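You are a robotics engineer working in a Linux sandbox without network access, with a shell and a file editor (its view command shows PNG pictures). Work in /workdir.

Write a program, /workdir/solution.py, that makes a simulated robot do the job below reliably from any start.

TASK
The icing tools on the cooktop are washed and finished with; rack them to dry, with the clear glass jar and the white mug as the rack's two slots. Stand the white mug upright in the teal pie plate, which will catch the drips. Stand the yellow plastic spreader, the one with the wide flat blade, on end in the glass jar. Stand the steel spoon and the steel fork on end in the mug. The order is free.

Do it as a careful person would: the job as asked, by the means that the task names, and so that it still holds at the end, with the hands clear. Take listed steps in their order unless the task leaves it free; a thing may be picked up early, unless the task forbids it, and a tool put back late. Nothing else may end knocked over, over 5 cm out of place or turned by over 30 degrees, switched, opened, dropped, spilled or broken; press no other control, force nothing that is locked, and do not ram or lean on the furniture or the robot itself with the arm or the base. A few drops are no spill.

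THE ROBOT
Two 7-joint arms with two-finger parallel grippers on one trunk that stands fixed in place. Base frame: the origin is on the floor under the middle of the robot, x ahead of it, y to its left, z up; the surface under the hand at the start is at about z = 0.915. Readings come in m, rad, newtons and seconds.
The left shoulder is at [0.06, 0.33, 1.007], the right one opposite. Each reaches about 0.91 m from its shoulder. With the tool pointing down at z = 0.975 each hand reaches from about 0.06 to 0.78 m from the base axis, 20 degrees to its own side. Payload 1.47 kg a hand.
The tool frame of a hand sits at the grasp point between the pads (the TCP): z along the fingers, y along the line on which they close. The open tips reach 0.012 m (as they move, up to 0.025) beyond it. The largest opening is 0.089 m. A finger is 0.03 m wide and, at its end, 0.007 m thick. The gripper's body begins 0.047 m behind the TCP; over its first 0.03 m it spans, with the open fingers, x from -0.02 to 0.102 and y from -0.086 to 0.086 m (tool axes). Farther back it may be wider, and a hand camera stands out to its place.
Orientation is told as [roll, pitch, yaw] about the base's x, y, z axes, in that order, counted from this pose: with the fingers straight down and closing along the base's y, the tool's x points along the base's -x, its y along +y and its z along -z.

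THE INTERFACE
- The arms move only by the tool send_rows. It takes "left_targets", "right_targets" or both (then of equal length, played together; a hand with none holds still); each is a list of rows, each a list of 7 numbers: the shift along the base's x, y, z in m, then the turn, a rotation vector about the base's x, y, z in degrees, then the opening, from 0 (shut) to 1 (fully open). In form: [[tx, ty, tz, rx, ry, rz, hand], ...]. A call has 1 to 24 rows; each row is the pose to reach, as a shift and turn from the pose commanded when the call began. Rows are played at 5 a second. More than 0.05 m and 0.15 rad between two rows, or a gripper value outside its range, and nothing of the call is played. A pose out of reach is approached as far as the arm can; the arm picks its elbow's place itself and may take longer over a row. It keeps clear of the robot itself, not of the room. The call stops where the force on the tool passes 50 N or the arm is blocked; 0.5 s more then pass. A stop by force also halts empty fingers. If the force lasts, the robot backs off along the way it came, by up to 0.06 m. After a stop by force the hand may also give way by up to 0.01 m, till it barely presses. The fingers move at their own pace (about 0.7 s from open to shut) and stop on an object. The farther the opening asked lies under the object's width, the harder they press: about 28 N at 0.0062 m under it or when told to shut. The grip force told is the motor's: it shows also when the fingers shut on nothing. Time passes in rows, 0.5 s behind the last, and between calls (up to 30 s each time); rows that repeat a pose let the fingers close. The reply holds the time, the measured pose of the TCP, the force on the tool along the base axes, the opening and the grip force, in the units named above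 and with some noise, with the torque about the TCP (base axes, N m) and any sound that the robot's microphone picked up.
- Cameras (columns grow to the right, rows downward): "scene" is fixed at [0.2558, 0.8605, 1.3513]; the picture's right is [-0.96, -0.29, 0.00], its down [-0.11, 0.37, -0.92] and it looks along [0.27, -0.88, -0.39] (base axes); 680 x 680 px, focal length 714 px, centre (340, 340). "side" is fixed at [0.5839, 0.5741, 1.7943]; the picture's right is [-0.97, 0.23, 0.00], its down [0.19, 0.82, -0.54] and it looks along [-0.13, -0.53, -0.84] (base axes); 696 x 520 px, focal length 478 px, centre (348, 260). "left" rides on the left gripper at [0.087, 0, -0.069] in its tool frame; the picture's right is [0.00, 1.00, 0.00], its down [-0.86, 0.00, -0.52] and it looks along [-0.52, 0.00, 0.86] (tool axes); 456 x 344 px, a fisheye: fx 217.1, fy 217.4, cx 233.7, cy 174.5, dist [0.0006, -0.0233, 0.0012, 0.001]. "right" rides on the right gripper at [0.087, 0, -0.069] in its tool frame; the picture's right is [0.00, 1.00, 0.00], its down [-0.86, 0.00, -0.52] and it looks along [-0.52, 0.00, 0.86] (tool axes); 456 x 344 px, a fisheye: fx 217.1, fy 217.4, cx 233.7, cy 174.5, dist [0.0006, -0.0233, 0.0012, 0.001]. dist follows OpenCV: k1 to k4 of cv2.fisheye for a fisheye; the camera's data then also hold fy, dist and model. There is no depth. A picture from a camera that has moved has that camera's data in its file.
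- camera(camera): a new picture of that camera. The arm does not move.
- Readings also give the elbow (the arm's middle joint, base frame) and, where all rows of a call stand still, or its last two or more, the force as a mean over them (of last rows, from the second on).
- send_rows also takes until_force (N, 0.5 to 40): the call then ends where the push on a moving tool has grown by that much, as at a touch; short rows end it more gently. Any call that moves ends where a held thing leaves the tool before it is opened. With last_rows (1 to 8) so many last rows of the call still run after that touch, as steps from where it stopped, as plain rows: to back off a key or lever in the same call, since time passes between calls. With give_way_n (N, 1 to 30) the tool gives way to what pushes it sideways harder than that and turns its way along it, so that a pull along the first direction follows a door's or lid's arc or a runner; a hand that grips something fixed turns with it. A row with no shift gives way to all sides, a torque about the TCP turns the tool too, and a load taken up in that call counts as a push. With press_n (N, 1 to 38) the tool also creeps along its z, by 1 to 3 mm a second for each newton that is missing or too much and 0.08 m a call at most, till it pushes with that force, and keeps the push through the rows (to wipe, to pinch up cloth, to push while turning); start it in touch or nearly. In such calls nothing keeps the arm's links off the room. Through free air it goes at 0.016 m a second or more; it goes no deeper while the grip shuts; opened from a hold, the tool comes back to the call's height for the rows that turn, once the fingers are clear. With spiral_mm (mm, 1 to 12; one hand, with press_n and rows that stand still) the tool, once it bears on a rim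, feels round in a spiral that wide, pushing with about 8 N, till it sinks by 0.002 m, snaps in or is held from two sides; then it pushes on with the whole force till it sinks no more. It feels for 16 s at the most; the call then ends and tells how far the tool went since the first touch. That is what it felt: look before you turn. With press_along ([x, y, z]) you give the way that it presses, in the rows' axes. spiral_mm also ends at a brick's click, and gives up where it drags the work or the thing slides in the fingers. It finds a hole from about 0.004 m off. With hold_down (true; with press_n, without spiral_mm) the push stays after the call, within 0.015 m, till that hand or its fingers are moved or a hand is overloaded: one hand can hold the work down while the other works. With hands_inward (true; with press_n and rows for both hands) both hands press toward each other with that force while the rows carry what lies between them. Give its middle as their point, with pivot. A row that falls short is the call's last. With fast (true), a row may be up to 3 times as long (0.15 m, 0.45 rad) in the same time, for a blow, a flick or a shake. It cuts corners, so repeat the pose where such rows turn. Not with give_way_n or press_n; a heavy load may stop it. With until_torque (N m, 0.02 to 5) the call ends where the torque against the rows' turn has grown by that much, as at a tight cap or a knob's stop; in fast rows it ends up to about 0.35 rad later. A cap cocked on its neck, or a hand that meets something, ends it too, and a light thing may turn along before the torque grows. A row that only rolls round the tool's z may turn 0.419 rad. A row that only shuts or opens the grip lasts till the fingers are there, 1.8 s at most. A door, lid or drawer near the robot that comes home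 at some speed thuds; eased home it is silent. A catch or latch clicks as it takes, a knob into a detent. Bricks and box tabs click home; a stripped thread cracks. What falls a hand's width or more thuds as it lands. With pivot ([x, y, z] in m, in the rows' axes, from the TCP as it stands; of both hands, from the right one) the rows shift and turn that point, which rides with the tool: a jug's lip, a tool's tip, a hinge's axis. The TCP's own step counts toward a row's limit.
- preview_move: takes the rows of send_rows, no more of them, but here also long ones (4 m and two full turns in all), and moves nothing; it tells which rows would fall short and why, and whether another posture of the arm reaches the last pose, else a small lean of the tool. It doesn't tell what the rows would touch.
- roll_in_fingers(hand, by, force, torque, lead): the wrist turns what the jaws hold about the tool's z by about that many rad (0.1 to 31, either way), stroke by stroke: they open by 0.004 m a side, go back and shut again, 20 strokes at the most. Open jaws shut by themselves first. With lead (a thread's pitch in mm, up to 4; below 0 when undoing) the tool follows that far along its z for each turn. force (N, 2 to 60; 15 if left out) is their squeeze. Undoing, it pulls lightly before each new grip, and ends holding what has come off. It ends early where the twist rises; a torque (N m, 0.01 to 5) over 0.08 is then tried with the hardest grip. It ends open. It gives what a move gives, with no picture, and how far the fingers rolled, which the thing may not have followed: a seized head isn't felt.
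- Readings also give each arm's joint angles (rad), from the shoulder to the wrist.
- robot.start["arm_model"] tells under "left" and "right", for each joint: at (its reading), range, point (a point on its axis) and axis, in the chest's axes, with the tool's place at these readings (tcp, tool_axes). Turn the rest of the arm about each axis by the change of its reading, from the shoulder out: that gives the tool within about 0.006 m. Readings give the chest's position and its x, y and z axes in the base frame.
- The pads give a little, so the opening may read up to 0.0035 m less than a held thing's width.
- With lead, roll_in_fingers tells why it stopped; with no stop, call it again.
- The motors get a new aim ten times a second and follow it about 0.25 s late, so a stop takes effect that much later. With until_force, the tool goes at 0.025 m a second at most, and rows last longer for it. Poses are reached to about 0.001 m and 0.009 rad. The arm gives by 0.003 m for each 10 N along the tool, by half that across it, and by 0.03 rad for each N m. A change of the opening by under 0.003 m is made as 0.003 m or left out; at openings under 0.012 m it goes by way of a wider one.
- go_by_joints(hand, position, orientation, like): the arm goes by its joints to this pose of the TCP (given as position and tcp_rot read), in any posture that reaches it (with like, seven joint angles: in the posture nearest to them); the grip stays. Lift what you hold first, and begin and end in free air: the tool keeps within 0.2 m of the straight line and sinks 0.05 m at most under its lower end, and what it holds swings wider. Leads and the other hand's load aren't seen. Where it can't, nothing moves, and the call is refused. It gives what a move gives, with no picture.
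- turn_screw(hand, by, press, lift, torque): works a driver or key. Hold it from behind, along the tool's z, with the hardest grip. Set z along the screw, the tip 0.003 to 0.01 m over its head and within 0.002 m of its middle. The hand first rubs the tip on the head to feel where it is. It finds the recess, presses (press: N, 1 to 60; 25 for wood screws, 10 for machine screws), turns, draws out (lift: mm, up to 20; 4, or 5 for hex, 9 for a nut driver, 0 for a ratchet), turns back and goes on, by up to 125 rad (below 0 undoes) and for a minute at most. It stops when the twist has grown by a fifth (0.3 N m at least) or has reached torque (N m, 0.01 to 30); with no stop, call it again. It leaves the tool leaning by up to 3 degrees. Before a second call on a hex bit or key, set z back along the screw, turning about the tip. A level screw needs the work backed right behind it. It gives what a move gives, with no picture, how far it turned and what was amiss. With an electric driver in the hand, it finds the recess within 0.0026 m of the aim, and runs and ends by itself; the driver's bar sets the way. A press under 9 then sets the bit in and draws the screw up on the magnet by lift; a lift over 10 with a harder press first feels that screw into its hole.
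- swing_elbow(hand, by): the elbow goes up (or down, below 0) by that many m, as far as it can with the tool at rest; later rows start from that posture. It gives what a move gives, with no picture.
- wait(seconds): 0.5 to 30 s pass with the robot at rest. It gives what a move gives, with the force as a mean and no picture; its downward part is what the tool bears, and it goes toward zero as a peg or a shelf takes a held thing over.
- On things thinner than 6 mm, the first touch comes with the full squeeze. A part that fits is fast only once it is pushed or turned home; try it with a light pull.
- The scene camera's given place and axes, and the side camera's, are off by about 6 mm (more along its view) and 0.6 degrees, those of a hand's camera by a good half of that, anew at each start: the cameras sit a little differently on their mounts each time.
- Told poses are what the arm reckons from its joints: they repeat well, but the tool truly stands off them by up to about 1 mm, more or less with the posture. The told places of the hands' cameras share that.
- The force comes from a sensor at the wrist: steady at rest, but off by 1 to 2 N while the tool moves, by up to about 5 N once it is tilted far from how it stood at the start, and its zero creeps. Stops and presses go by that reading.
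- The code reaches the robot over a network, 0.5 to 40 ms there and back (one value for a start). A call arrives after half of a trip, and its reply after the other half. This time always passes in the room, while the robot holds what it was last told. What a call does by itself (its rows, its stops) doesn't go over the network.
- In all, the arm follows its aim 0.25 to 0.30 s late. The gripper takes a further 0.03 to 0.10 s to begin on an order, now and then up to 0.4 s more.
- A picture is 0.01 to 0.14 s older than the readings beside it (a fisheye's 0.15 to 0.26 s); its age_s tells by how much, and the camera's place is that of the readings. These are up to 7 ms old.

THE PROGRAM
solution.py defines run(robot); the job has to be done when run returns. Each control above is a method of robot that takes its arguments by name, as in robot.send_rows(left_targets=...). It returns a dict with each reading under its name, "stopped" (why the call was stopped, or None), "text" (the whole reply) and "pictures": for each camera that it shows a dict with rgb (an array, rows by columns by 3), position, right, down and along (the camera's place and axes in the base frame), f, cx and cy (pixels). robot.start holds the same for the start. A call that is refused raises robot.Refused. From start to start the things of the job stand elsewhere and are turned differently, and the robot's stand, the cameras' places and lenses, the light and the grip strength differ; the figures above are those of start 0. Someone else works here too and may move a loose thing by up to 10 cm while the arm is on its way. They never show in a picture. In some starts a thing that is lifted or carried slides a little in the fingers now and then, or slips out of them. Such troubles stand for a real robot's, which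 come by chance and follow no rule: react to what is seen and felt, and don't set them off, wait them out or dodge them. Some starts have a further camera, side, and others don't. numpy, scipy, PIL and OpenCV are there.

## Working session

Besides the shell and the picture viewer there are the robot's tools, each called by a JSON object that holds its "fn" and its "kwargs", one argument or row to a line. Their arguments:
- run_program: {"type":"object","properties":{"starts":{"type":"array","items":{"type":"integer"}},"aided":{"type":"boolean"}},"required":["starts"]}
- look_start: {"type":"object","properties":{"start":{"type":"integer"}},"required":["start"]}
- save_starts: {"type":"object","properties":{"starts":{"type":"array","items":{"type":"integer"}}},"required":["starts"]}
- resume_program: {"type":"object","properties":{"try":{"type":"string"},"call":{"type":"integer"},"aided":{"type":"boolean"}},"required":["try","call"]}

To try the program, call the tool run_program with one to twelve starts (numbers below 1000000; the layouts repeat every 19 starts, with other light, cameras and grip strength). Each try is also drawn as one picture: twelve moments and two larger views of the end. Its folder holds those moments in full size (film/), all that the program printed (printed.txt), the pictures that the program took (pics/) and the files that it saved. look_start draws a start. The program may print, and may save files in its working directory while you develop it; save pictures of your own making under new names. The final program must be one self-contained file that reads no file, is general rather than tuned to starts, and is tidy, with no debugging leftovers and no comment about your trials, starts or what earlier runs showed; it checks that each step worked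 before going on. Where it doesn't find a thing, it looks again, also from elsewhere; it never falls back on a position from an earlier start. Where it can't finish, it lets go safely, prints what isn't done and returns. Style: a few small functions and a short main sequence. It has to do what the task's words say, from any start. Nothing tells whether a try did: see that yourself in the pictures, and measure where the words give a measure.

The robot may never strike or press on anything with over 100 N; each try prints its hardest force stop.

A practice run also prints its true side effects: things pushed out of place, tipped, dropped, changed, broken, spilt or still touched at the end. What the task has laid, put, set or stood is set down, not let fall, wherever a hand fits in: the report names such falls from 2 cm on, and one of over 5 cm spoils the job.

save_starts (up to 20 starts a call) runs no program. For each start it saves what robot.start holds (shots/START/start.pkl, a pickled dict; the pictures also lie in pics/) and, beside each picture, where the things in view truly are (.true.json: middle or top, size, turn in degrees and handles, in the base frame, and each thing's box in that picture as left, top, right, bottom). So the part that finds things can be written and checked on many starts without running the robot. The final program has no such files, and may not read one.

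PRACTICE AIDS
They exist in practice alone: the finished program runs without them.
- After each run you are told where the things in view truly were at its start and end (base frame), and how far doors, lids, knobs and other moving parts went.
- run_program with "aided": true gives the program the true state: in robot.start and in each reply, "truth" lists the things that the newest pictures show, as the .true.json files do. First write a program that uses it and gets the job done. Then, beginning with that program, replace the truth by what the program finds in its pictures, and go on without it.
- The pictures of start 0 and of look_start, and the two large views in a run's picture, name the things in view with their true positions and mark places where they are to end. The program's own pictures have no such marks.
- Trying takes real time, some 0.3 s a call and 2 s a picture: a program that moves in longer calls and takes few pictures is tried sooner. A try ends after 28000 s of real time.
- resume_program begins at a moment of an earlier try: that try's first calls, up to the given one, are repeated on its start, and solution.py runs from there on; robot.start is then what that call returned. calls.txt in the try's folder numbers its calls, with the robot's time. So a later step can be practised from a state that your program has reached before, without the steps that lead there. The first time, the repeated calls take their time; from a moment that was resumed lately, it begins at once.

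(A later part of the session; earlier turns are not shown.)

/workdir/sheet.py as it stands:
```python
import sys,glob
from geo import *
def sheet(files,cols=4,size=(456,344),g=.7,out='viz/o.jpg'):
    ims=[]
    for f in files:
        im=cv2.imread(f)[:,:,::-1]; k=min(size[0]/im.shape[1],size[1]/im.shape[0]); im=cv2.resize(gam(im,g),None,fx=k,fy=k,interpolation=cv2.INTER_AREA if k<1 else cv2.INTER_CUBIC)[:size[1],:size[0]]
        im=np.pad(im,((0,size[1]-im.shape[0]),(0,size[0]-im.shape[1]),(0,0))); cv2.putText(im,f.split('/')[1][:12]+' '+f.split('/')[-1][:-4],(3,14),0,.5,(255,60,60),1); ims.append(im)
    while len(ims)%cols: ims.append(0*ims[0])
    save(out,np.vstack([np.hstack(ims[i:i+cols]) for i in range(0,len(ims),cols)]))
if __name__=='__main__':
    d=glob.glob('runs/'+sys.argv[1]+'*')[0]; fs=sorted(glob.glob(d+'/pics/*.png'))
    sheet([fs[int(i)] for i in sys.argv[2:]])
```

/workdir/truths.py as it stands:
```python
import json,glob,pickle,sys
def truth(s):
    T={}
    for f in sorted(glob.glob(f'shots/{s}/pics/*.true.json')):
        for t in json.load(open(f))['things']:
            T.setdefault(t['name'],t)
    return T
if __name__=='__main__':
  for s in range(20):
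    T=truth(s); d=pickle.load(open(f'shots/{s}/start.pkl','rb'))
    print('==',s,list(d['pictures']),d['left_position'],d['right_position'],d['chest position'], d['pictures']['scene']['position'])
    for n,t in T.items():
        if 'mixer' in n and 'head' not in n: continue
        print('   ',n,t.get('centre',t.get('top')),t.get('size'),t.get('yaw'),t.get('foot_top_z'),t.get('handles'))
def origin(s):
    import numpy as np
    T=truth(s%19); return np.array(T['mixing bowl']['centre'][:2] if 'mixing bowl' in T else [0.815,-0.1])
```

{"fn": "run_program", "kwargs": {
  "starts": [3001,3002,3003,3004,3005,3006,3007,3008,3009,3010,3011,3012],
  "aided": false
}}

```text
start 3001: the program ran to its end; ended at 228 s after 143 calls; force stops 0; side effects: none; picture: runs/017_start3001/film.png
truly, at the start (base frame, m): mug middle [0.498, -0.393, 0.962], turned -46.0 degrees; pie plate middle [0.51, -0.045, 0.93], turned -90.0 degrees; plastic spreader middle [0.762, -0.009, 0.923], turned 163.0 degrees; cream jar top [0.487, -0.2, 0.919], turned 48.0 degrees; spoon middle [0.759, 0.193, 0.924], turned -74.0 degrees; mug range top [0.486, -0.38, 0.922], turned -46.0 degrees; fork middle [0.527, 0.285, 0.926], turned -11.0 degrees; glass jar middle [0.487, -0.2, 0.982], turned 48.0 degrees; silver mixer whisk middle [0.715, -0.2, 1.076], turned to -0.0 degrees (shut 0.0, open 360.0); mixing bowl middle [0.715, -0.2, 1.026], turned -90.0 degrees; silver mixer head middle [0.78, -0.2, 1.258], turned to -0.0 degrees (shut 0.0, open 50.0)
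truly, at the end (base frame, m): mug middle [0.524, -0.033, 0.966], turned 35.0 degrees; pie plate middle [0.51, -0.045, 0.93], turned -90.0 degrees; plastic spreader middle [0.488, -0.199, 1.009], turned -174.0 degrees; cream jar top [0.488, -0.2, 0.919], turned 48.0 degrees; spoon middle [0.536, -0.041, 1.008], turned 152.0 degrees; mug range top [0.509, -0.044, 0.926], turned 35.0 degrees; fork middle [0.533, -0.055, 1.007], turned 155.0 degrees; glass jar middle [0.488, -0.2, 0.982], turned 48.0 degrees; silver mixer whisk middle [0.715, -0.2, 1.076], turned to -0.0 degrees (shut 0.0, open 360.0); mixing bowl middle [0.715, -0.2, 1.026], turned -90.0 degrees; silver mixer head middle [0.78, -0.2, 1.258], turned to -0.0 degrees (shut 0.0, open 50.0)
truly, parts that move: silver mixer whisk turns from 0 (shut) to 360 (open) degrees: -0 at the start, -0 to -0 on the way, -0 at the end; silver mixer head turns from 0 (shut) to 50 (open) degrees: -0 at the start, -0 to -0 on the way, -0 at the end; front left burner knob turns from 0 (shut) to 270 (open) degrees: 0 at the start, 0 to 0 on the way, 0 at the end; silver mixer speed dial turns from 0 (shut) to 120 (open) degrees: 0 at the start, 0 to 0 on the way, 0 at the end; back left burner knob turns from 0 (shut) to 270 (open) degrees: 0 at the start, 0 to 0 on the way, 0 at the end; back right burner knob turns from 0 (shut) to 270 (open) degrees: 0 at the start, 0 to 0 on the way, 0 at the end; front right burner knob turns from 0 (shut) to 270 (open) degrees: 0 at the start, 0 to 0 on the way, 0 at the end; oven dial turns from 0 (shut) to 280 (open) degrees: 0 at the start, 0 to 0 on the way, 0 at the end

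start 3002: the program ran to its end; ended at 280 s after 176 calls; force stops 0; side effects: none; picture: runs/017_start3002/film.png
truly, at the start (base frame, m): mug middle [0.451, -0.273, 0.962], turned -153.0 degrees; pie plate middle [0.46, 0.055, 0.93], turned -90.0 degrees; plastic spreader middle [0.663, 0.081, 0.923], turned 177.0 degrees; cream jar top [0.445, -0.109, 0.919], turned -170.0 degrees; spoon middle [0.699, 0.312, 0.924], turned -99.0 degrees; mug range top [0.467, -0.265, 0.922], turned -153.0 degrees; fork middle [0.556, 0.33, 0.926], turned 41.0 degrees; glass jar middle [0.445, -0.109, 0.982], turned -170.0 degrees; silver mixer whisk middle [0.665, -0.1, 1.076], turned to -0.0 degrees (shut 0.0, open 360.0); mixing bowl middle [0.665, -0.1, 1.026], turned -90.0 degrees; silver mixer head middle [0.73, -0.1, 1.258], turned to -0.0 degrees (shut 0.0, open 50.0); silver mixer speed dial middle [0.77, -0.025, 1.26], turned to 0.0 degrees (shut 0.0, open 120.0)
truly, at the end (base frame, m): mug middle [0.474, 0.043, 0.966], turned -44.0 degrees; pie plate middle [0.46, 0.055, 0.93], turned -90.0 degrees; plastic spreader middle [0.445, -0.111, 1.009], turned -134.0 degrees; cream jar top [0.446, -0.11, 0.919], turned -169.0 degrees; spoon middle [0.472, 0.036, 1.008], turned 115.0 degrees; mug range top [0.461, 0.056, 0.926], turned -44.0 degrees; fork middle [0.47, 0.031, 1.006], turned 113.0 degrees; glass jar middle [0.446, -0.11, 0.982], turned -169.0 degrees; silver mixer whisk middle [0.665, -0.1, 1.076], turned to -0.0 degrees (shut 0.0, open 360.0); mixing bowl middle [0.665, -0.1, 1.026], turned -90.0 degrees; silver mixer head middle [0.73, -0.1, 1.258], turned to -0.0 degrees (shut 0.0, open 50.0); silver mixer speed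 dial middle [0.77, -0.025, 1.26], turned to 0.0 degrees (shut 0.0, open 120.0)
truly, parts that move: silver mixer whisk turns from 0 (shut) to 360 (open) degrees: -0 at the start, -0 to -0 on the way, -0 at the end; silver mixer head turns from 0 (shut) to 50 (open) degrees: -0 at the start, -0 to -0 on the way, -0 at the end; silver mixer speed dial turns from 0 (shut) to 120 (open) degrees: 0 at the start, 0 to 0 on the way, 0 at the end; front left burner knob turns from 0 (shut) to 270 (open) degrees: 0 at the start, 0 to 0 on the way, 0 at the end; back left burner knob turns from 0 (shut) to 270 (open) degrees: 0 at the start, 0 to 0 on the way, 0 at the end; front right burner knob turns from 0 (shut) to 270 (open) degrees: 0 at the start, 0 to 0 on the way, 0 at the end; back right burner knob turns from 0 (shut) to 270 (open) degrees: 0 at the start, 0 to 0 on the way, 0 at the end; oven door turns from 0 (shut) to 88 (open) degrees: -0 at the start, -0 to -0 on the way, -0 at the end
With the spoon: the spoon slipped out.

start 3003: the program ran to its end; ended at 268 s after 162 calls; force stops 0; side effects: none; picture: runs/017_start3003/film.png
truly, at the start (base frame, m): mug middle [0.677, -0.301, 0.962], turned 173.0 degrees; pie plate middle [0.489, -0.006, 0.93], turned -169.0 degrees; plastic spreader middle [0.62, 0.163, 0.923], turned 6.0 degrees; cream jar top [0.5, -0.155, 0.919], turned -90.0 degrees; spoon middle [0.861, 0.253, 0.924], turned -7.0 degrees; mug range top [0.695, -0.303, 0.922], turned 173.0 degrees; fork middle [0.642, 0.353, 0.926], turned 152.0 degrees; glass jar middle [0.5, -0.155, 0.982], turned -90.0 degrees; silver mixer whisk middle [0.715, -0.1, 1.076], turned to -0.0 degrees (shut 0.0, open 360.0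); mixing bowl middle [0.715, -0.1, 1.026], turned -90.0 degrees
truly, at the end (base frame, m): mug middle [0.498, 0.006, 0.966], turned 84.0 degrees; pie plate middle [0.489, -0.006, 0.93], turned -169.0 degrees; plastic spreader middle [0.5, -0.159, 1.009], turned 124.0 degrees; cream jar top [0.501, -0.156, 0.919], turned -90.0 degrees; spoon middle [0.49, -0.04, 1.004], turned 74.0 degrees; mug range top [0.496, -0.011, 0.926], turned 84.0 degrees; fork middle [0.478, -0.031, 1.007], turned 48.0 degrees; glass jar middle [0.501, -0.156, 0.982], turned -90.0 degrees; silver mixer whisk middle [0.715, -0.1, 1.076], turned to -0.0 degrees (shut 0.0, open 360.0); mixing bowl middle [0.715, -0.1, 1.026], turned -90.0 degrees; silver mixer head middle [0.78, -0.1, 1.258], turned to -0.0 degrees (shut 0.0, open 50.0)
truly, parts that move: silver mixer whisk turns from 0 (shut) to 360 (open) degrees: -0 at the start, -0 to -0 on the way, -0 at the end; silver mixer head turns from 0 (shut) to 50 (open) degrees: -0 at the start, -0 to -0 on the way, -0 at the end; silver mixer speed dial turns from 0 (shut) to 120 (open) degrees: 0 at the start, 0 to 0 on the way, 0 at the end; front left burner knob turns from 0 (shut) to 270 (open) degrees: 0 at the start, 0 to 0 on the way, 0 at the end; back left burner knob turns from 0 (shut) to 270 (open) degrees: 0 at the start, 0 to 0 on the way, 0 at the end; back right burner knob turns from 0 (shut) to 270 (open) degrees: 0 at the start, 0 to 0 on the way, 0 at the end; front right burner knob turns from 0 (shut) to 270 (open) degrees: 0 at the start, 0 to 0 on the way, 0 at the end; oven dial turns from 0 (shut) to 280 (open) degrees: 0 at the start, 0 to 0 on the way, 0 at the end
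With the mug: the mug is not between the fingers.
With the mug: the fingers missed the mug.
With the mug: the fingers missed the mug.

start 3004: the program ran to its end; ended at 264 s after 166 calls; force stops 0; side effects: none; picture: runs/017_start3004/film.png
truly, at the start (base frame, m): mug middle [0.578, -0.247, 0.962], turned 135.0 degrees; pie plate middle [0.56, 0.105, 0.93], turned -90.0 degrees; plastic spreader middle [0.84, 0.33, 0.923], turned -138.0 degrees; cream jar top [0.553, -0.058, 0.919], turned 146.0 degrees; spoon middle [0.766, 0.096, 0.924], turned 180.0 degrees; mug range top [0.591, -0.26, 0.922], turned 135.0 degrees; fork middle [0.628, 0.35, 0.926], turned 33.0 degrees; glass jar middle [0.553, -0.058, 0.982], turned 146.0 degrees; silver mixer whisk middle [0.765, -0.05, 1.076], turned to -0.0 degrees (shut 0.0, open 360.0); mixing bowl middle [0.765, -0.05, 1.026], turned -90.0 degrees
truly, at the end (base frame, m): mug middle [0.554, 0.09, 0.966], turned -120.0 degrees; pie plate middle [0.56, 0.105, 0.93], turned -90.0 degrees; plastic spreader middle [0.552, -0.058, 1.009], turned -8.0 degrees; cream jar top [0.552, -0.06, 0.919], turned 149.0 degrees; spoon middle [0.566, 0.078, 1.004], turned 106.0 degrees; mug range top [0.563, 0.106, 0.926], turned -120.0 degrees; fork middle [0.574, 0.082, 1.007], turned 118.0 degrees; glass jar middle [0.552, -0.06, 0.982], turned 149.0 degrees; silver mixer whisk middle [0.765, -0.05, 1.076], turned to -0.0 degrees (shut 0.0, open 360.0); mixing bowl middle [0.765, -0.05, 1.026], turned -90.0 degrees; silver mixer head middle [0.83, -0.05, 1.258], turned to -0.0 degrees (shut 0.0, open 50.0)
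truly, parts that move: silver mixer whisk turns from 0 (shut) to 360 (open) degrees: -0 at the start, -0 to -0 on the way, -0 at the end; silver mixer head turns from 0 (shut) to 50 (open) degrees: -0 at the start, -0 to -0 on the way, -0 at the end; silver mixer speed dial turns from 0 (shut) to 120 (open) degrees: 0 at the start, 0 to 0 on the way, 0 at the end; front left burner knob turns from 0 (shut) to 270 (open) degrees: 0 at the start, 0 to 0 on the way, 0 at the end; back left burner knob turns from 0 (shut) to 270 (open) degrees: 0 at the start, 0 to 0 on the way, 0 at the end; back right burner knob turns from 0 (shut) to 270 (open) degrees: 0 at the start, 0 to 0 on the way, 0 at the end; front right burner knob turns from 0 (shut) to 270 (open) degrees: 0 at the start, 0 to 0 on the way, 0 at the end; oven door turns from 0 (shut) to 88 (open) degrees: -0 at the start, -0 to -0 on the way, -0 at the end

start 3005: the program ran to its end; ended at 233 s after 140 calls; force stops 0; side effects: none; picture: runs/017_start3005/film.png
truly, at the start (base frame, m): mug middle [0.46, -0.358, 0.962], turned -179.0 degrees; pie plate middle [0.36, 0.005, 0.93], turned -90.0 degrees; plastic spreader middle [0.6, 0.2, 0.923], turned 71.0 degrees; cream jar top [0.386, -0.182, 0.919], turned 152.0 degrees; spoon middle [0.752, 0.111, 0.924], turned 94.0 degrees; mug range top [0.478, -0.358, 0.922], turned -179.0 degrees; fork middle [0.426, 0.239, 0.926], turned 25.0 degrees; glass jar middle [0.386, -0.182, 0.982], turned 152.0 degrees; silver mixer whisk middle [0.565, -0.15, 1.076], turned to -0.0 degrees (shut 0.0, open 360.0); silver mixer head middle [0.63, -0.15, 1.258], turned to -0.0 degrees (shut 0.0, open 50.0); mixing bowl middle [0.565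, -0.15, 1.026], turned -90.0 degrees; silver mixer speed dial middle [0.67, -0.075, 1.26], turned to 0.0 degrees (shut 0.0, open 120.0); stand mixer middle [0.62, -0.15, 1.052], turned -90.0 degrees
truly, at the end (base frame, m): mug middle [0.356, -0.004, 0.966], turned -122.0 degrees; pie plate middle [0.36, 0.005, 0.93], turned -90.0 degrees; plastic spreader middle [0.388, -0.183, 1.009], turned 77.0 degrees; cream jar top [0.386, -0.182, 0.919], turned 152.0 degrees; spoon middle [0.367, 0.0, 1.021], turned 77.0 degrees; mug range top [0.365, 0.011, 0.926], turned -122.0 degrees; fork middle [0.372, -0.015, 1.008], turned 110.0 degrees; glass jar middle [0.386, -0.182, 0.982], turned 152.0 degrees; silver mixer whisk middle [0.565, -0.15, 1.076], turned to -0.0 degrees (shut 0.0, open 360.0); mixing bowl middle [0.565, -0.15, 1.026], turned -90.0 degrees; silver mixer head middle [0.63, -0.15, 1.258], turned to -0.0 degrees (shut 0.0, open 50.0)
truly, parts that move: silver mixer whisk turns from 0 (shut) to 360 (open) degrees: -0 at the start, -0 to -0 on the way, -0 at the end; silver mixer head turns from 0 (shut) to 50 (open) degrees: -0 at the start, -0 to -0 on the way, -0 at the end; silver mixer speed dial turns from 0 (shut) to 120 (open) degrees: 0 at the start, 0 to 0 on the way, 0 at the end; front left burner knob turns from 0 (shut) to 270 (open) degrees: 0 at the start, 0 to 0 on the way, 0 at the end; back left burner knob turns from 0 (shut) to 270 (open) degrees: 0 at the start, 0 to 0 on the way, 0 at the end; front right burner knob turns from 0 (shut) to 270 (open) degrees: 0 at the start, 0 to 0 on the way, 0 at the end; back right burner knob turns from 0 (shut) to 270 (open) degrees: 0 at the start, 0 to 0 on the way, 0 at the end; oven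 dial turns from 0 (shut) to 280 (open) degrees: 0 at the start, 0 to 0 on the way, 0 at the end

start 3006: the program ran to its end; ended at 223 s after 148 calls; force stops 0; side effects: none; picture: runs/017_start3006/film.png
truly, at the start (base frame, m): mug middle [0.551, -0.305, 0.962], turned -178.0 degrees; pie plate middle [0.56, 0.005, 0.93], turned -90.0 degrees; plastic spreader middle [0.608, 0.227, 0.923], turned 173.0 degrees; cream jar top [0.581, -0.151, 0.919], turned 168.0 degrees; spoon middle [0.836, 0.139, 0.924], turned 52.0 degrees; mug range top [0.569, -0.304, 0.922], turned -178.0 degrees; fork middle [0.558, 0.314, 0.926], turned -178.0 degrees; glass jar middle [0.581, -0.151, 0.982], turned 168.0 degrees; silver mixer whisk middle [0.765, -0.15, 1.076], turned to -0.0 degrees (shut 0.0, open 360.0)
truly, at the end (base frame, m): mug middle [0.546, 0.001, 0.966], turned 179.0 degrees; pie plate middle [0.56, 0.005, 0.93], turned -90.0 degrees; plastic spreader middle [0.581, -0.151, 1.009], turned -108.0 degrees; cream jar top [0.58, -0.153, 0.919], turned 170.0 degrees; spoon middle [0.84, 0.071, 0.924], turned 56.0 degrees; mug range top [0.564, 0.0, 0.926], turned 179.0 degrees; fork middle [0.585, 0.015, 1.007], turned -145.0 degrees; glass jar middle [0.58, -0.153, 0.982], turned 170.0 degrees; silver mixer whisk middle [0.765, -0.15, 1.076], turned to -0.0 degrees (shut 0.0, open 360.0); silver mixer head middle [0.83, -0.15, 1.258], turned to -0.0 degrees (shut 0.0, open 50.0); mixing bowl middle [0.765, -0.15, 1.026], turned -90.0 degrees
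truly, parts that move: silver mixer whisk turns from 0 (shut) to 360 (open) degrees: -0 at the start, -0 to -0 on the way, -0 at the end; silver mixer head turns from 0 (shut) to 50 (open) degrees: -0 at the start, -0 to -0 on the way, -0 at the end; silver mixer speed dial turns from 0 (shut) to 120 (open) degrees: 0 at the start, 0 to 0 on the way, 0 at the end; front left burner knob turns from 0 (shut) to 270 (open) degrees: 0 at the start, 0 to 0 on the way, 0 at the end; back left burner knob turns from 0 (shut) to 270 (open) degrees: 0 at the start, 0 to 0 on the way, 0 at the end; oven door turns from 0 (shut) to 88 (open) degrees: -0 at the start, -0 to -0 on the way, -0 at the end; oven dial turns from 0 (shut) to 280 (open) degrees: 0 at the start, 0 to 0 on the way, 0 at the end; front right burner knob turns from 0 (shut) to 270 (open) degrees: 0 at the start, 0 to 0 on the way, 0 at the end
With the spoon: the spoon is not between the fingers.
With the spoon: the left arm finds no clear way.
With the spoon: the left arm finds no clear way.
With the spoon: the left arm finds no clear way.
With the spoon: the left arm finds no clear way.
With the spoon: the left arm finds no clear way.
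With the spoon: the left arm finds no clear way.
With the spoon: the left arm finds no clear way.
With the spoon: the left arm finds no clear way.
With the spoon: the left arm finds no clear way.
With the spoon: the left arm finds no clear way.
With the spoon: the left arm finds no clear way.
With the spoon: the left arm finds no clear way.
With the spoon: the left arm finds no clear way.
With the spoon: the left arm finds no clear way.
With the spoon: the left arm finds no clear way.
Not done: the spoon is not seen standing in the mug.

start 3007: the program ran to its end; ended at 215 s after 133 calls; force stops 0; side effects: none; picture: runs/017_start3007/film.png
truly, at the start (base frame, m): mug middle [0.422, -0.337, 0.962], turned 112.0 degrees; pie plate middle [0.45, -0.024, 0.93], turned 92.0 degrees; plastic spreader middle [0.5, 0.17, 0.923], turned 0.0 degrees; cream jar top [0.494, -0.169, 0.919], turned 83.0 degrees; spoon middle [0.811, 0.115, 0.924], turned -4.0 degrees; mug range top [0.429, -0.354, 0.922], turned 112.0 degrees; fork middle [0.546, 0.326, 0.926], turned -23.0 degrees; glass jar middle [0.494, -0.169, 0.982], turned 83.0 degrees; silver mixer whisk middle [0.665, -0.15, 1.076], turned to -0.0 degrees (shut 0.0, open 360.0); mixing bowl middle [0.665, -0.15, 1.026], turned -90.0 degrees; silver mixer head middle [0.73, -0.15, 1.258], turned to -0.0 degrees (shut 0.0, open 50.0); silver mixer speed dial middle [0.77, -0.075, 1.26], turned to 0.0 degrees (shut 0.0, open 120.0)
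truly, at the end (base frame, m): mug middle [0.459, -0.008, 0.966], turned 65.0 degrees; pie plate middle [0.45, -0.024, 0.93], turned 92.0 degrees; plastic spreader middle [0.494, -0.169, 1.009], turned 66.0 degrees; cream jar top [0.495, -0.168, 0.919], turned 83.0 degrees; spoon middle [0.48, -0.021, 1.004], turned -177.0 degrees; mug range top [0.452, -0.024, 0.926], turned 65.0 degrees; fork middle [0.478, -0.028, 1.007], turned 174.0 degrees; glass jar middle [0.495, -0.168, 0.982], turned 83.0 degrees; silver mixer whisk middle [0.665, -0.15, 1.076], turned to -0.0 degrees (shut 0.0, open 360.0); mixing bowl middle [0.665, -0.15, 1.026], turned -90.0 degrees; silver mixer head middle [0.73, -0.15, 1.258], turned to -0.0 degrees (shut 0.0, open 50.0)
truly, parts that move: silver mixer whisk turns from 0 (shut) to 360 (open) degrees: -0 at the start, -0 to -0 on the way, -0 at the end; silver mixer head turns from 0 (shut) to 50 (open) degrees: -0 at the start, -0 to -0 on the way, -0 at the end; silver mixer speed dial turns from 0 (shut) to 120 (open) degrees: 0 at the start, 0 to 0 on the way, 0 at the end; front left burner knob turns from 0 (shut) to 270 (open) degrees: 0 at the start, 0 to 0 on the way, 0 at the end; back left burner knob turns from 0 (shut) to 270 (open) degrees: 0 at the start, 0 to 0 on the way, 0 at the end; oven dial turns from 0 (shut) to 280 (open) degrees: 0 at the start, 0 to 0 on the way, 0 at the end; oven door turns from 0 (shut) to 88 (open) degrees: -0 at the start, -0 to -0 on the way, -0 at the end; front right burner knob turns from 0 (shut) to 270 (open) degrees: 0 at the start, 0 to 0 on the way, 0 at the end
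With the mug: the mug is not between the fingers.

start 3008: the program ran to its end; ended at 315 s after 183 calls; force stops 0; side effects: none; picture: runs/017_start3008/film.png
truly, at the start (base frame, m): mug middle [0.65, -0.302, 0.962], turned 13.0 degrees; pie plate middle [0.51, 0.055, 0.93], turned -90.0 degrees; plastic spreader middle [0.63, 0.241, 0.923], turned 179.0 degrees; cream jar top [0.551, -0.142, 0.919], turned 79.0 degrees; spoon middle [0.82, 0.143, 0.924], turned 139.0 degrees; mug range top [0.633, -0.306, 0.922], turned 13.0 degrees; fork middle [0.48, 0.328, 0.926], turned 168.0 degrees; glass jar middle [0.551, -0.142, 0.982], turned 79.0 degrees; silver mixer whisk middle [0.715, -0.1, 1.076], turned to -0.0 degrees (shut 0.0, open 360.0); mixing bowl middle [0.715, -0.1, 1.026], turned -90.0 degrees; silver mixer head middle [0.78, -0.1, 1.258], turned to -0.0 degrees (shut 0.0, open 50.0)
truly, at the end (base frame, m): mug middle [0.513, 0.072, 0.966], turned 90.0 degrees; pie plate middle [0.51, 0.055, 0.93], turned -90.0 degrees; plastic spreader middle [0.554, -0.139, 1.009], turned -130.0 degrees; cream jar top [0.551, -0.142, 0.919], turned 79.0 degrees; spoon middle [0.502, 0.028, 1.004], turned 65.0 degrees; mug range top [0.513, 0.054, 0.926], turned 90.0 degrees; fork middle [0.494, 0.036, 1.007], turned 44.0 degrees; glass jar middle [0.551, -0.142, 0.982], turned 79.0 degrees; silver mixer whisk middle [0.715, -0.1, 1.076], turned to -0.0 degrees (shut 0.0, open 360.0); mixing bowl middle [0.715, -0.1, 1.026], turned -90.0 degrees; silver mixer head middle [0.78, -0.1, 1.258], turned to -0.0 degrees (shut 0.0, open 50.0); silver mixer speed dial middle [0.82, -0.025, 1.26], turned to 0.0 degrees (shut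 0.0, open 120.0)
truly, parts that move: silver mixer whisk turns from 0 (shut) to 360 (open) degrees: -0 at the start, -0 to -0 on the way, -0 at the end; silver mixer head turns from 0 (shut) to 50 (open) degrees: -0 at the start, -0 to -0 on the way, -0 at the end; silver mixer speed dial turns from 0 (shut) to 120 (open) degrees: 0 at the start, 0 to 0 on the way, 0 at the end; front left burner knob turns from 0 (shut) to 270 (open) degrees: 0 at the start, 0 to 0 on the way, 0 at the end; back left burner knob turns from 0 (shut) to 270 (open) degrees: 0 at the start, 0 to 0 on the way, 0 at the end; front right burner knob turns from 0 (shut) to 270 (open) degrees: 0 at the start, 0 to 0 on the way, 0 at the end; back right burner knob turns from 0 (shut) to 270 (open) degrees: 0 at the start, 0 to 0 on the way, 0 at the end; oven dial turns from 0 (shut) to 280 (open) degrees: 0 at the start, 0 to 0 on the way, 0 at the end
With the mug: the mug is not between the fingers.
With the fork: the fork slipped out.

start 3009: the program ran to its end; ended at 226 s after 140 calls; force stops 0; side effects: none; picture: runs/017_start3009/film.png
truly, at the start (base frame, m): mug middle [0.451, -0.333, 0.962], turned 66.0 degrees; pie plate middle [0.46, 0.005, 0.93], turned -90.0 degrees; plastic spreader middle [0.68, 0.16, 0.923], turned -93.0 degrees; cream jar top [0.437, -0.167, 0.919], turned 138.0 degrees; spoon middle [0.842, 0.136, 0.924], turned 53.0 degrees; mug range top [0.444, -0.349, 0.922], turned 66.0 degrees; fork middle [0.526, 0.342, 0.926], turned 4.0 degrees; glass jar middle [0.437, -0.167, 0.982], turned 138.0 degrees; silver mixer whisk middle [0.665, -0.15, 1.076], turned to -0.0 degrees (shut 0.0, open 360.0); mixing bowl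 middle [0.665, -0.15, 1.026], turned -90.0 degrees; silver mixer head middle [0.73, -0.15, 1.258], turned to -0.0 degrees (shut 0.0, open 50.0); silver mixer speed dial middle [0.77, -0.075, 1.26], turned to 0.0 degrees (shut 0.0, open 120.0)
truly, at the end (base frame, m): mug middle [0.468, 0.018, 0.966], turned 73.0 degrees; pie plate middle [0.46, 0.005, 0.93], turned -90.0 degrees; plastic spreader middle [0.436, -0.168, 1.009], turned 84.0 degrees; cream jar top [0.436, -0.169, 0.919], turned 138.0 degrees; spoon middle [0.472, -0.026, 1.004], turned 111.0 degrees; mug range top [0.463, 0.001, 0.926], turned 73.0 degrees; fork middle [0.477, -0.022, 1.007], turned 120.0 degrees; glass jar middle [0.436, -0.169, 0.982], turned 138.0 degrees; silver mixer whisk middle [0.665, -0.15, 1.076], turned to -0.0 degrees (shut 0.0, open 360.0); mixing bowl middle [0.665, -0.15, 1.026], turned -90.0 degrees; silver mixer head middle [0.73, -0.15, 1.258], turned to -0.0 degrees (shut 0.0, open 50.0)
truly, parts that move: silver mixer whisk turns from 0 (shut) to 360 (open) degrees: -0 at the start, -0 to -0 on the way, -0 at the end; silver mixer head turns from 0 (shut) to 50 (open) degrees: -0 at the start, -0 to -0 on the way, -0 at the end; silver mixer speed dial turns from 0 (shut) to 120 (open) degrees: 0 at the start, 0 to 0 on the way, 0 at the end; front left burner knob turns from 0 (shut) to 270 (open) degrees: 0 at the start, 0 to 0 on the way, 0 at the end; oven dial turns from 0 (shut) to 280 (open) degrees: 0 at the start, 0 to 0 on the way, 0 at the end; back left burner knob turns from 0 (shut) to 270 (open) degrees: 0 at the start, 0 to 0 on the way, 0 at the end; oven door turns from 0 (shut) to 88 (open) degrees: -0 at the start, -0 to -0 on the way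, -0 at the end
With the spoon: the spoon slipped out.

start 3010: the program ran to its end; ended at 216 s after 136 calls; force stops 0; side effects: none; picture: runs/017_start3010/film.png
truly, at the start (base frame, m): mug middle [0.431, -0.347, 0.962], turned 116.0 degrees; pie plate middle [0.46, 0.005, 0.93], turned -90.0 degrees; plastic spreader middle [0.5, 0.17, 0.923], turned 0.0 degrees; cream jar top [0.432, -0.181, 0.919], turned 18.0 degrees; spoon middle [0.704, 0.06, 0.924], turned -125.0 degrees; mug range top [0.439, -0.363, 0.922], turned 116.0 degrees; fork middle [0.575, 0.284, 0.926], turned -6.0 degrees; glass jar middle [0.432, -0.181, 0.982], turned 18.0 degrees; silver mixer whisk middle [0.665, -0.15, 1.076], turned to -0.0 degrees (shut 0.0, open 360.0); mixing bowl middle [0.665, -0.15, 1.026], turned -90.0 degrees; silver mixer head middle [0.73, -0.15, 1.258], turned to -0.0 degrees (shut 0.0, open 50.0); silver mixer speed dial middle [0.77, -0.075, 1.26], turned to 0.0 degrees (shut 0.0, open 120.0)
truly, at the end (base frame, m): mug middle [0.466, 0.017, 0.966], turned 69.0 degrees; pie plate middle [0.46, 0.005, 0.93], turned -90.0 degrees; plastic spreader middle [0.427, -0.179, 1.009], turned 163.0 degrees; cream jar top [0.427, -0.176, 0.919], turned 17.0 degrees; spoon middle [0.482, 0.014, 1.008], turned -177.0 degrees; mug range top [0.46, 0.0, 0.926], turned 69.0 degrees; fork middle [0.486, 0.001, 1.007], turned -177.0 degrees; glass jar middle [0.427, -0.176, 0.982], turned 17.0 degrees; silver mixer whisk middle [0.665, -0.15, 1.076], turned to -0.0 degrees (shut 0.0, open 360.0); mixing bowl middle [0.665, -0.15, 1.026], turned -90.0 degrees; silver mixer head middle [0.73, -0.15, 1.258], turned to -0.0 degrees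 (shut 0.0, open 50.0); silver mixer speed dial middle [0.77, -0.075, 1.26], turned to 0.0 degrees (shut 0.0, open 120.0)
truly, parts that move: silver mixer whisk turns from 0 (shut) to 360 (open) degrees: -0 at the start, -0 to -0 on the way, -0 at the end; silver mixer head turns from 0 (shut) to 50 (open) degrees: -0 at the start, -0 to -0 on the way, -0 at the end; silver mixer speed dial turns from 0 (shut) to 120 (open) degrees: 0 at the start, 0 to 0 on the way, 0 at the end; front left burner knob turns from 0 (shut) to 270 (open) degrees: 0 at the start, 0 to 0 on the way, 0 at the end; back left burner knob turns from 0 (shut) to 270 (open) degrees: 0 at the start, 0 to 0 on the way, 0 at the end; oven dial turns from 0 (shut) to 280 (open) degrees: 0 at the start, 0 to 0 on the way, 0 at the end; back right burner knob turns from 0 (shut) to 270 (open) degrees: 0 at the start, 0 to 0 on the way, 0 at the end; front right burner knob turns from 0 (shut) to 270 (open) degrees: 0 at the start, 0 to 0 on the way, 0 at the end
With the spoon: the spoon slipped out.

start 3011: the program ran to its end; ended at 226 s after 140 calls; force stops 0; side effects: none; picture: runs/017_start3011/film.png
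truly, at the start (base frame, m): mug middle [0.432, -0.356, 0.962], turned -171.0 degrees; pie plate middle [0.441, -0.039, 0.93], turned -176.0 degrees; plastic spreader middle [0.669, 0.227, 0.923], turned 85.0 degrees; cream jar top [0.492, -0.211, 0.919], turned -90.0 degrees; spoon middle [0.848, 0.156, 0.924], turned 80.0 degrees; mug range top [0.45, -0.353, 0.922], turned -171.0 degrees; fork middle [0.486, 0.229, 0.926], turned 160.0 degrees; glass jar middle [0.492, -0.211, 0.982], turned -90.0 degrees; silver mixer whisk middle [0.665, -0.15, 1.076], turned to -0.0 degrees (shut 0.0, open 360.0); mixing bowl middle [0.665, -0.15, 1.026], turned -90.0 degrees; silver mixer head middle [0.73, -0.15, 1.258], turned to -0.0 degrees (shut 0.0, open 50.0); silver mixer speed dial middle [0.77, -0.075, 1.26], turned to 0.0 degrees (shut 0.0, open 120.0)
truly, at the end (base frame, m): mug middle [0.43, -0.047, 0.966], turned -163.0 degrees; pie plate middle [0.441, -0.039, 0.93], turned -176.0 degrees; plastic spreader middle [0.493, -0.211, 1.009], turned -36.0 degrees; cream jar top [0.494, -0.21, 0.919], turned -90.0 degrees; spoon middle [0.416, -0.054, 1.01], turned 53.0 degrees; mug range top [0.448, -0.041, 0.926], turned -163.0 degrees; fork middle [0.431, -0.063, 1.008], turned 42.0 degrees; glass jar middle [0.494, -0.21, 0.982], turned -90.0 degrees; silver mixer whisk middle [0.665, -0.15, 1.076], turned to -0.0 degrees (shut 0.0, open 360.0); mixing bowl middle [0.665, -0.15, 1.026], turned -90.0 degrees; silver mixer head middle [0.73, -0.15, 1.258], turned to -0.0 degrees (shut 0.0, open 50.0); silver mixer speed dial middle [0.77, -0.075, 1.26], turned to 0.0 degrees (shut 0.0, open 120.0)
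truly, parts that move: silver mixer whisk turns from 0 (shut) to 360 (open) degrees: -0 at the start, -0 to -0 on the way, -0 at the end; silver mixer head turns from 0 (shut) to 50 (open) degrees: -0 at the start, -0 to -0 on the way, -0 at the end; silver mixer speed dial turns from 0 (shut) to 120 (open) degrees: 0 at the start, 0 to 0 on the way, 0 at the end; front left burner knob turns from 0 (shut) to 270 (open) degrees: 0 at the start, 0 to 0 on the way, 0 at the end; oven dial turns from 0 (shut) to 280 (open) degrees: 0 at the start, 0 to 0 on the way, 0 at the end; back left burner knob turns from 0 (shut) to 270 (open) degrees: 0 at the start, 0 to 0 on the way, 0 at the end; back right burner knob turns from 0 (shut) to 270 (open) degrees: 0 at the start, 0 to 0 on the way, 0 at the end; front right burner knob turns from 0 (shut) to 270 (open) degrees: 0 at the start, 0 to 0 on the way, 0 at the end
With the spoon: the spoon slipped out.

start 3012: the program ran to its end; ended at 224 s after 137 calls; force stops 0; side effects: none; picture: runs/017_start3012/film.png
truly, at the start (base frame, m): mug middle [0.66, -0.344, 0.962], turned 57.0 degrees; pie plate middle [0.46, 0.005, 0.93], turned -90.0 degrees; plastic spreader middle [0.5, 0.17, 0.923], turned 0.0 degrees; cream jar top [0.487, -0.281, 0.919], turned 45.0 degrees; spoon middle [0.768, 0.144, 0.924], turned -63.0 degrees; mug range top [0.65, -0.359, 0.922], turned 57.0 degrees; fork middle [0.567, 0.286, 0.926], turned 162.0 degrees; glass jar middle [0.487, -0.281, 0.982], turned 45.0 degrees; silver mixer whisk middle [0.665, -0.15, 1.076], turned to -0.0 degrees (shut 0.0, open 360.0); mixing bowl middle [0.665, -0.15, 1.026], turned -90.0 degrees; silver mixer head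 middle [0.73, -0.15, 1.258], turned to -0.0 degrees (shut 0.0, open 50.0); silver mixer speed dial middle [0.77, -0.075, 1.26], turned to 0.0 degrees (shut 0.0, open 120.0)
truly, at the end (base frame, m): mug middle [0.451, 0.018, 0.966], turned 122.0 degrees; pie plate middle [0.46, 0.005, 0.93], turned -90.0 degrees; plastic spreader middle [0.489, -0.283, 1.009], turned -151.0 degrees; cream jar top [0.487, -0.281, 0.919], turned 45.0 degrees; spoon middle [0.443, -0.011, 1.008], turned 39.0 degrees; fork middle [0.441, -0.014, 1.007], turned 38.0 degrees; glass jar middle [0.487, -0.281, 0.982], turned 45.0 degrees; silver mixer whisk middle [0.665, -0.15, 1.076], turned to -0.0 degrees (shut 0.0, open 360.0); mixing bowl middle [0.665, -0.15, 1.026], turned -90.0 degrees; silver mixer head middle [0.73, -0.15, 1.258], turned to -0.0 degrees (shut 0.0, open 50.0)
truly, parts that move: silver mixer whisk turns from 0 (shut) to 360 (open) degrees: -0 at the start, -0 to -0 on the way, -0 at the end; silver mixer head turns from 0 (shut) to 50 (open) degrees: -0 at the start, -0 to -0 on the way, -0 at the end; silver mixer speed dial turns from 0 (shut) to 120 (open) degrees: 0 at the start, 0 to 0 on the way, 0 at the end; front left burner knob turns from 0 (shut) to 270 (open) degrees: 0 at the start, 0 to 0 on the way, 0 at the end; back left burner knob turns from 0 (shut) to 270 (open) degrees: 0 at the start, 0 to 0 on the way, 0 at the end; oven dial turns from 0 (shut) to 280 (open) degrees: 0 at the start, 0 to 0 on the way, 0 at the end; back right burner knob turns from 0 (shut) to 270 (open) degrees: 0 at the start, 0 to 0 on the way, 0 at the end; front right burner knob turns from 0 (shut) to 270 (open) degrees: 0 at the start, 0 to 0 on the way, 0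 at the end
With the spreader: the spreader is not between the fingers.
```

View /workdir/runs/017_start3006/film.png

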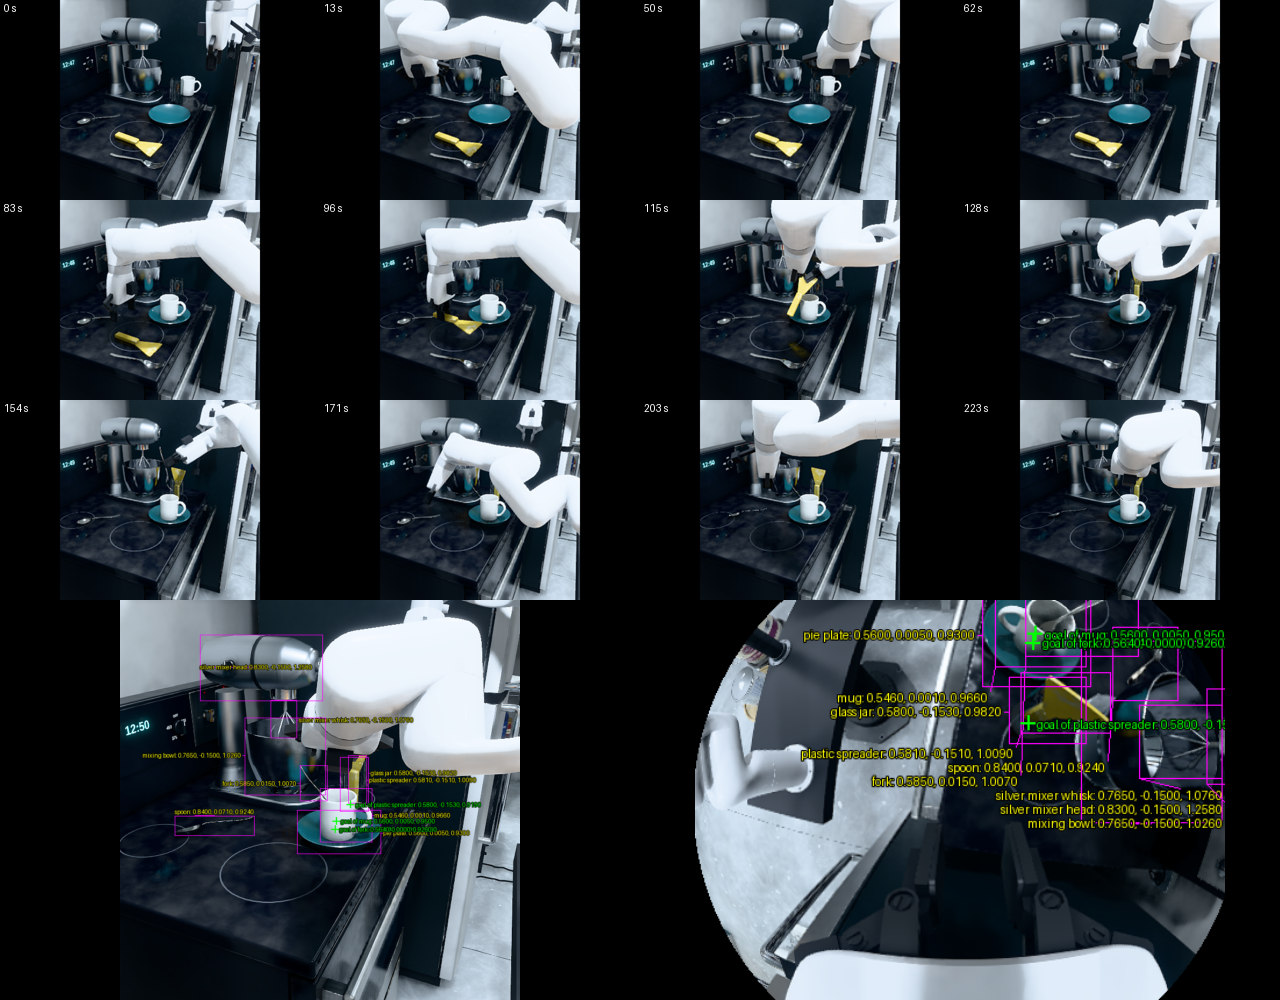

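```bash
cd /workdir && cat fake.py && sed -n 1,75p runs/017_start3003/calls.txt | cut -c1-220
```

```text
"""Kinematic stand-in for the robot, for planner tests."""
import sys,time,os,glob,builtins,copy
os.environ['OMP_NUM_THREADS']='1'
from geo import start
from truths import truth,origin
G={}
for f in sorted(glob.glob('/workdir/src/[a-fz]_*.py')): exec(compile(open(f).read(),f,'exec'),G)
globals().update({k:v for k,v in G.items() if k not in('print','__name__','__builtins__')})
LOG=[]
G['note']=lambda *a: LOG.append(' '.join(map(str,a)))
G['print']=lambda *a: LOG.append('PRINT '+' '.join(map(str,a)))
G['open']=lambda *a: open('/dev/null','a')
MID={'mug':[.018,0,.047],'spreader':[0,0,.008],'spoon':[0,0,.009],'fork':[0,0,.011],'jar':[0,0,.067],'plate':[0,0,.015]}
class Fake:
    class Refused(Exception): pass
    def __init__(s,st,seed=None):
        s.start=start(st); T=truth(st); s.o=np.r_[origin(st),0]
        s.q={k:np.array(s.start[k+'_joint angles']) for k in('left','right')}; s.gap={'left':.089,'right':.089}
        s.p={n:true_pose(n,T[NAMES[n]]) for n in NAMES}; s.held={}; s.t=0; s.high={}; s.lifts=0
        if seed is not None:
            rng=np.random.default_rng(seed); room=Room(); room.set_origin(s.o[:2])
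            for n in s.p: _put(room,n,s.p[n])
            while True:
                n=rng.choice(list(NAMES)); p=s.p[n]+rng.uniform(.04,.1)*heading(rng.uniform(0,7))
                if n not in('plate','jar'): p.rot=turned(rng.uniform(-.5,.5))@p.rot
                b=BALLS.get(n,np.array([[0,0,.02,COLUMNS.get(n,[[0,0]])[0][1]]])); P=p.carry(b[:,:3])
                if gaps(P[None],b[:,3],room.without([n,'top']))[0]>.01 and (P[:,:2]-b[:,3:]-s.o[:2]>COOKTOP[0]).all() and (P[:,:2]+b[:,3:]-s.o[:2]<COOKTOP[1]).all(): break
            s.p[n]=p; s.moved=n
        s.start=dict(s.start,truth=s.truth())
    def tool(s,k): return tool_pose(k,s.q[k][None])[0]
    def truth(s):
        for k,(n,h) in s.held.items(): s.p[n]=s.tool(k)@h; s.high[n]=max(s.high.get(n,0),s.p[n].pos[2])
        return [dict(name=NAMES[n],centre=p.carry(np.array([MID[n]]))[0].tolist(),yaw=np.degrees(np.arctan2(p.rot[1,0],p.rot[0,0])),tilt=round(np.degrees(np.arccos(min(1,p.rot[2,2])))),foot_top_z=[round(p.pos[2],3),0]) for n,p in s.p.items()]
    def reply(s,stopped=None):
        r=dict(time=s.t,stopped=stopped,text='time',truth=s.truth())
        for k in s.q:
            p=s.tool(k); r.update({k+'_joint angles':s.q[k].tolist(),k+'_finger_gap':s.gap[k],k+'_contact_force':[0,0,0],k+'_position':p.pos.tolist(),k+'_tcp_rot':Rotation.from_matrix(p.rot@TOOL_DOWN).as_euler('xyz').tolist()})
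        return r
    def go_by_joints(s,hand,position,orientation,like):
        P=tool_pose(hand,np.linspace(s.q[hand],like,12)).pos
        if min(P[0,2],P[-1,2])-P[:,2].min()>.045: LOG.append('SINK %.3f'%(min(P[0,2],P[-1,2])-P[:,2].min()))
        s.t+=.6+np.abs(like-s.q[hand]).max()/.8; s.q[hand]=np.array(like); return s.reply()
    def camera(s,camera):
        s.t+=1.2
        c=s.tool(camera)@CAMERA
        return dict(pictures={camera:dict(s.start['pictures'][camera],position=c.pos,right=c.rot[:,0],down=c.rot[:,1],along=c.rot[:,2])},truth=s.truth())
    def send_rows(s,left_targets=None,right_targets=None,until_force=None):
        k='left' if left_targets else 'right'; rows=np.array(left_targets or right_targets); p0=s.tool(k); r=rows[-1]
        s.t+=.5+(np.linalg.norm(r[:3])/.025 if until_force else .2*len(rows))
        n=int(np.linalg.norm(r[:3])/.003)+2
        for u in np.linspace(0,1,n)[1:]:
            q,ok=solve_joints(k,Pose((p0.pos+u*r[:3])[None],(Rotation.from_rotvec(np.radians(u*r[3:6])).as_matrix()@p0.rot)[None]),s.q[k][None],3); s.q[k]=q[0]
            if until_force and k in s.held:
                nm,h=s.held[k]; p=s.tool(k)@h; up=abs(p.rot[2,0])>.7
                foot=p.carry((FOOT[nm] if up else np.zeros(3))[None])[0]
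                if foot[2]<=(.926 if up and nm in TWIN else .919 if up or nm=='mug' else .915): return s.reply('TOUCH')
        if (q>JOINT_HIGH).any() or (q<JOINT_LOW).any() or q[0,3]<.3: LOG.append('LIMIT '+str(q.round(2)))
        w=r[6]*.089
        if w==0 and k not in s.held:
            t=s.tool(k); nm=min(BALLS,key=lambda n:np.linalg.norm(s.p[n].carry(BALLS[n][:,:3])-t.pos,axis=1).min())
            hand=nm in [v[0] for v in s.held.values()]
            if nm!='mug' and not hand:
                y=s.p[nm].rot.T@t.rot[:,1]; m=t.pos+.012*t.rot[:,2]; m[2]=TOP; s.p[nm]=Pose(m,turned(np.arctan(-y[0]/y[1])))@Pose(-m)@s.p[nm]
            s.lifts+=1; s.held[k]=(nm,t.inverse()@s.p[nm]); s.gap[k]=.004 if hand else .026 if nm=='spreader' else .008
        elif w>0: s.truth(); s.held.pop(k,None); s.gap[k]=w
        return s.reply()
F=[]
G['find_cooktop']=lambda v:(9,tuple(F[-1].o[:2]))
G['calibrate']=lambda v,o:({k:Pose([0,0,0]) for k in SHOULDER},o)
G['likely_places']=lambda v,n,*a:[F[-1].p[n.split()[0]]]
def fit(self,n,v,pose): F[-1].truth(); return (F[-1].p[n],.5) if pose.near(F[-1].p[n],.02,.3 if n not in ROUND else 9) else (pose,-.2)
def standing(self,n,v):
    p=F[-1].p[n]; self.room.put(n,p); return np.linalg.norm((p.pos-F[-1].p[RACK[n]].pos)[:2])<.05
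Eyes.fit,Eyes.standing,Eyes.check_hold=fit,standing,lambda self,arm:[]
def one(st,seed=None,show=False):
    LOG.clear(); f=Fake(st,seed); t=time.time(); F.append(f)
    try: G['run'](f)
    except Trouble as e: LOG.append('PRINT FATAL '+str(e))
    cl=[float(l.split('clear ')[1][:6]) for l in LOG if l.startswith('hover')]
    builtins.print(st,seed,getattr(f,'moved',''),'sim %.0f cpu %.0f'%(f.t,time.time()-t),'lifts',f.lifts,'minclear %.3f'%min(cl,default=-1),'high',*['%.2f'%v for v in f.high.values()],[l[6:] if l[0]=='P' else l for l in LOG if l.startswith(('PRINT','SINK','LIMIT','survey','hold look')) and l!="PRINT done ['fork', 'mug', 'spoon', 'spreader']"],flush=True)
    if show: builtins.print('\n'.join(l[:150] for l in LOG if 'inhand' not in l or show>1))
if __name__=='__main__':
    for a in sys.argv[1:]:
        st,*seed=a.rstrip('v').split(':'); one(int(st),int(seed[0]) if seed else None,a.count('v'))
1 3.4 s go_by_joints
2 6.1 s go_by_joints
3 6.1 s camera
4 7.9 s go_by_joints
5 9.2 s go_by_joints
6 9.2 s camera
7 11.9 s go_by_joints
8 11.9 s camera
9 14.7 s go_by_joints
10 17.1 s go_by_joints
11 17.1 s camera
12 19.0 s go_by_joints
13 19.0 s camera
14 39.5 s go_by_joints
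15 41.9 s go_by_joints
16 44.7 s go_by_joints
17 46.1 s go_by_joints
18 47.6 s send_rows
19 47.6 s camera
20 48.4 s send_rows
21 52.9 s send_rows
22 53.0 s camera
23 53.7 s send_rows
24 55.3 s send_rows
25 57.2 s go_by_joints
26 57.3 s camera
27 60.6 s go_by_joints
28 62.0 s go_by_joints
29 63.4 s go_by_joints
30 63.5 s camera
31 69.9 s go_by_joints
32 71.2 s go_by_joints
33 73.1 s go_by_joints
34 73.1 s camera
35 73.9 s send_rows
36 78.4 s send_rows
37 78.4 s camera
38 80.0 s send_rows
39 80.7 s send_rows
40 82.2 s send_rows
41 84.1 s send_rows
42 85.6 s send_rows
43 85.6 s camera
44 86.4 s send_rows
45 90.9 s send_rows
46 91.0 s camera
47 92.5 s send_rows
48 93.3 s send_rows
49 94.6 s send_rows
50 96.3 s send_rows
51 98.6 s go_by_joints
52 99.7 s go_by_joints
53 100.8 s send_rows
54 100.8 s camera
55 101.6 s send_rows
56 106.1 s send_rows
57 106.1 s camera
58 107.7 s send_rows
59 108.8 s send_rows
60 110.3 s send_rows
61 125.0 s go_by_joints
62 127.8 s go_by_joints
63 129.2 s go_by_joints
64 129.2 s camera
65 129.2 s camera
66 130.0 s send_rows
67 135.0 s send_rows
68 135.0 s camera
69 135.0 s camera
70 136.4 s send_rows
71 137.9 s send_rows
72 138.0 s camera
73 138.0 s camera
74 141.4 s go_by_joints
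75 143.0 s go_by_joints
```

```bash
cd /workdir && python3 - <<'E'
from sheet import sheet
import glob
d='runs/017_start3003/pics/'
fs=[glob.glob(d+'%03d_*.png'%i)[0] for i in(19,22,34,37,43,46,54,57,64)]
sheet(fs,cols=3)
E
ls runs/017_start3003/film; cat runs/017_start3003/printed.txt
```

```text
00_0s.png
01_17s.png
02_45s.png
03_70s.png
04_84s.png
05_102s.png
06_125s.png
07_152s.png
08_172s.png
09_208s.png
10_236s.png
11_268s.png
With the mug: the mug is not between the fingers.
With the mug: the fingers missed the mug.
With the mug: the fingers missed the mug.Traceback (most recent call last):
  File "<stdin>", line 4, in <module>
IndexError: list index out of range
```

View /workdir/viz/o.jpg

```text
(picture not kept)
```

```bash
cd /workdir && ls runs/017_start3003/pics | grep png | head -24 | tr '\n' ' '; python3 - <<'E'
from sheet import sheet
import glob
P=[p for p in sorted(glob.glob('runs/017_start3003/pics/*.png')) if '/000' not in p]
sheet(P[5:7]+P[9:16],cols=3,out='viz/m3003.jpg')
E
```

```text
000_left.png 000_right.png 000_scene.png 000_side.png 004_right.png 007_left.png 010_right.png 014_left.png 016_right.png 024_right.png 028_right.png 032_right.png 037_right.png 042_right.png 046_right.png 053_right.png 057_right.png 066_right.png 070_right.png 079_right.png 080_left.png 084_right.png 085_left.png 088_right.png 
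```

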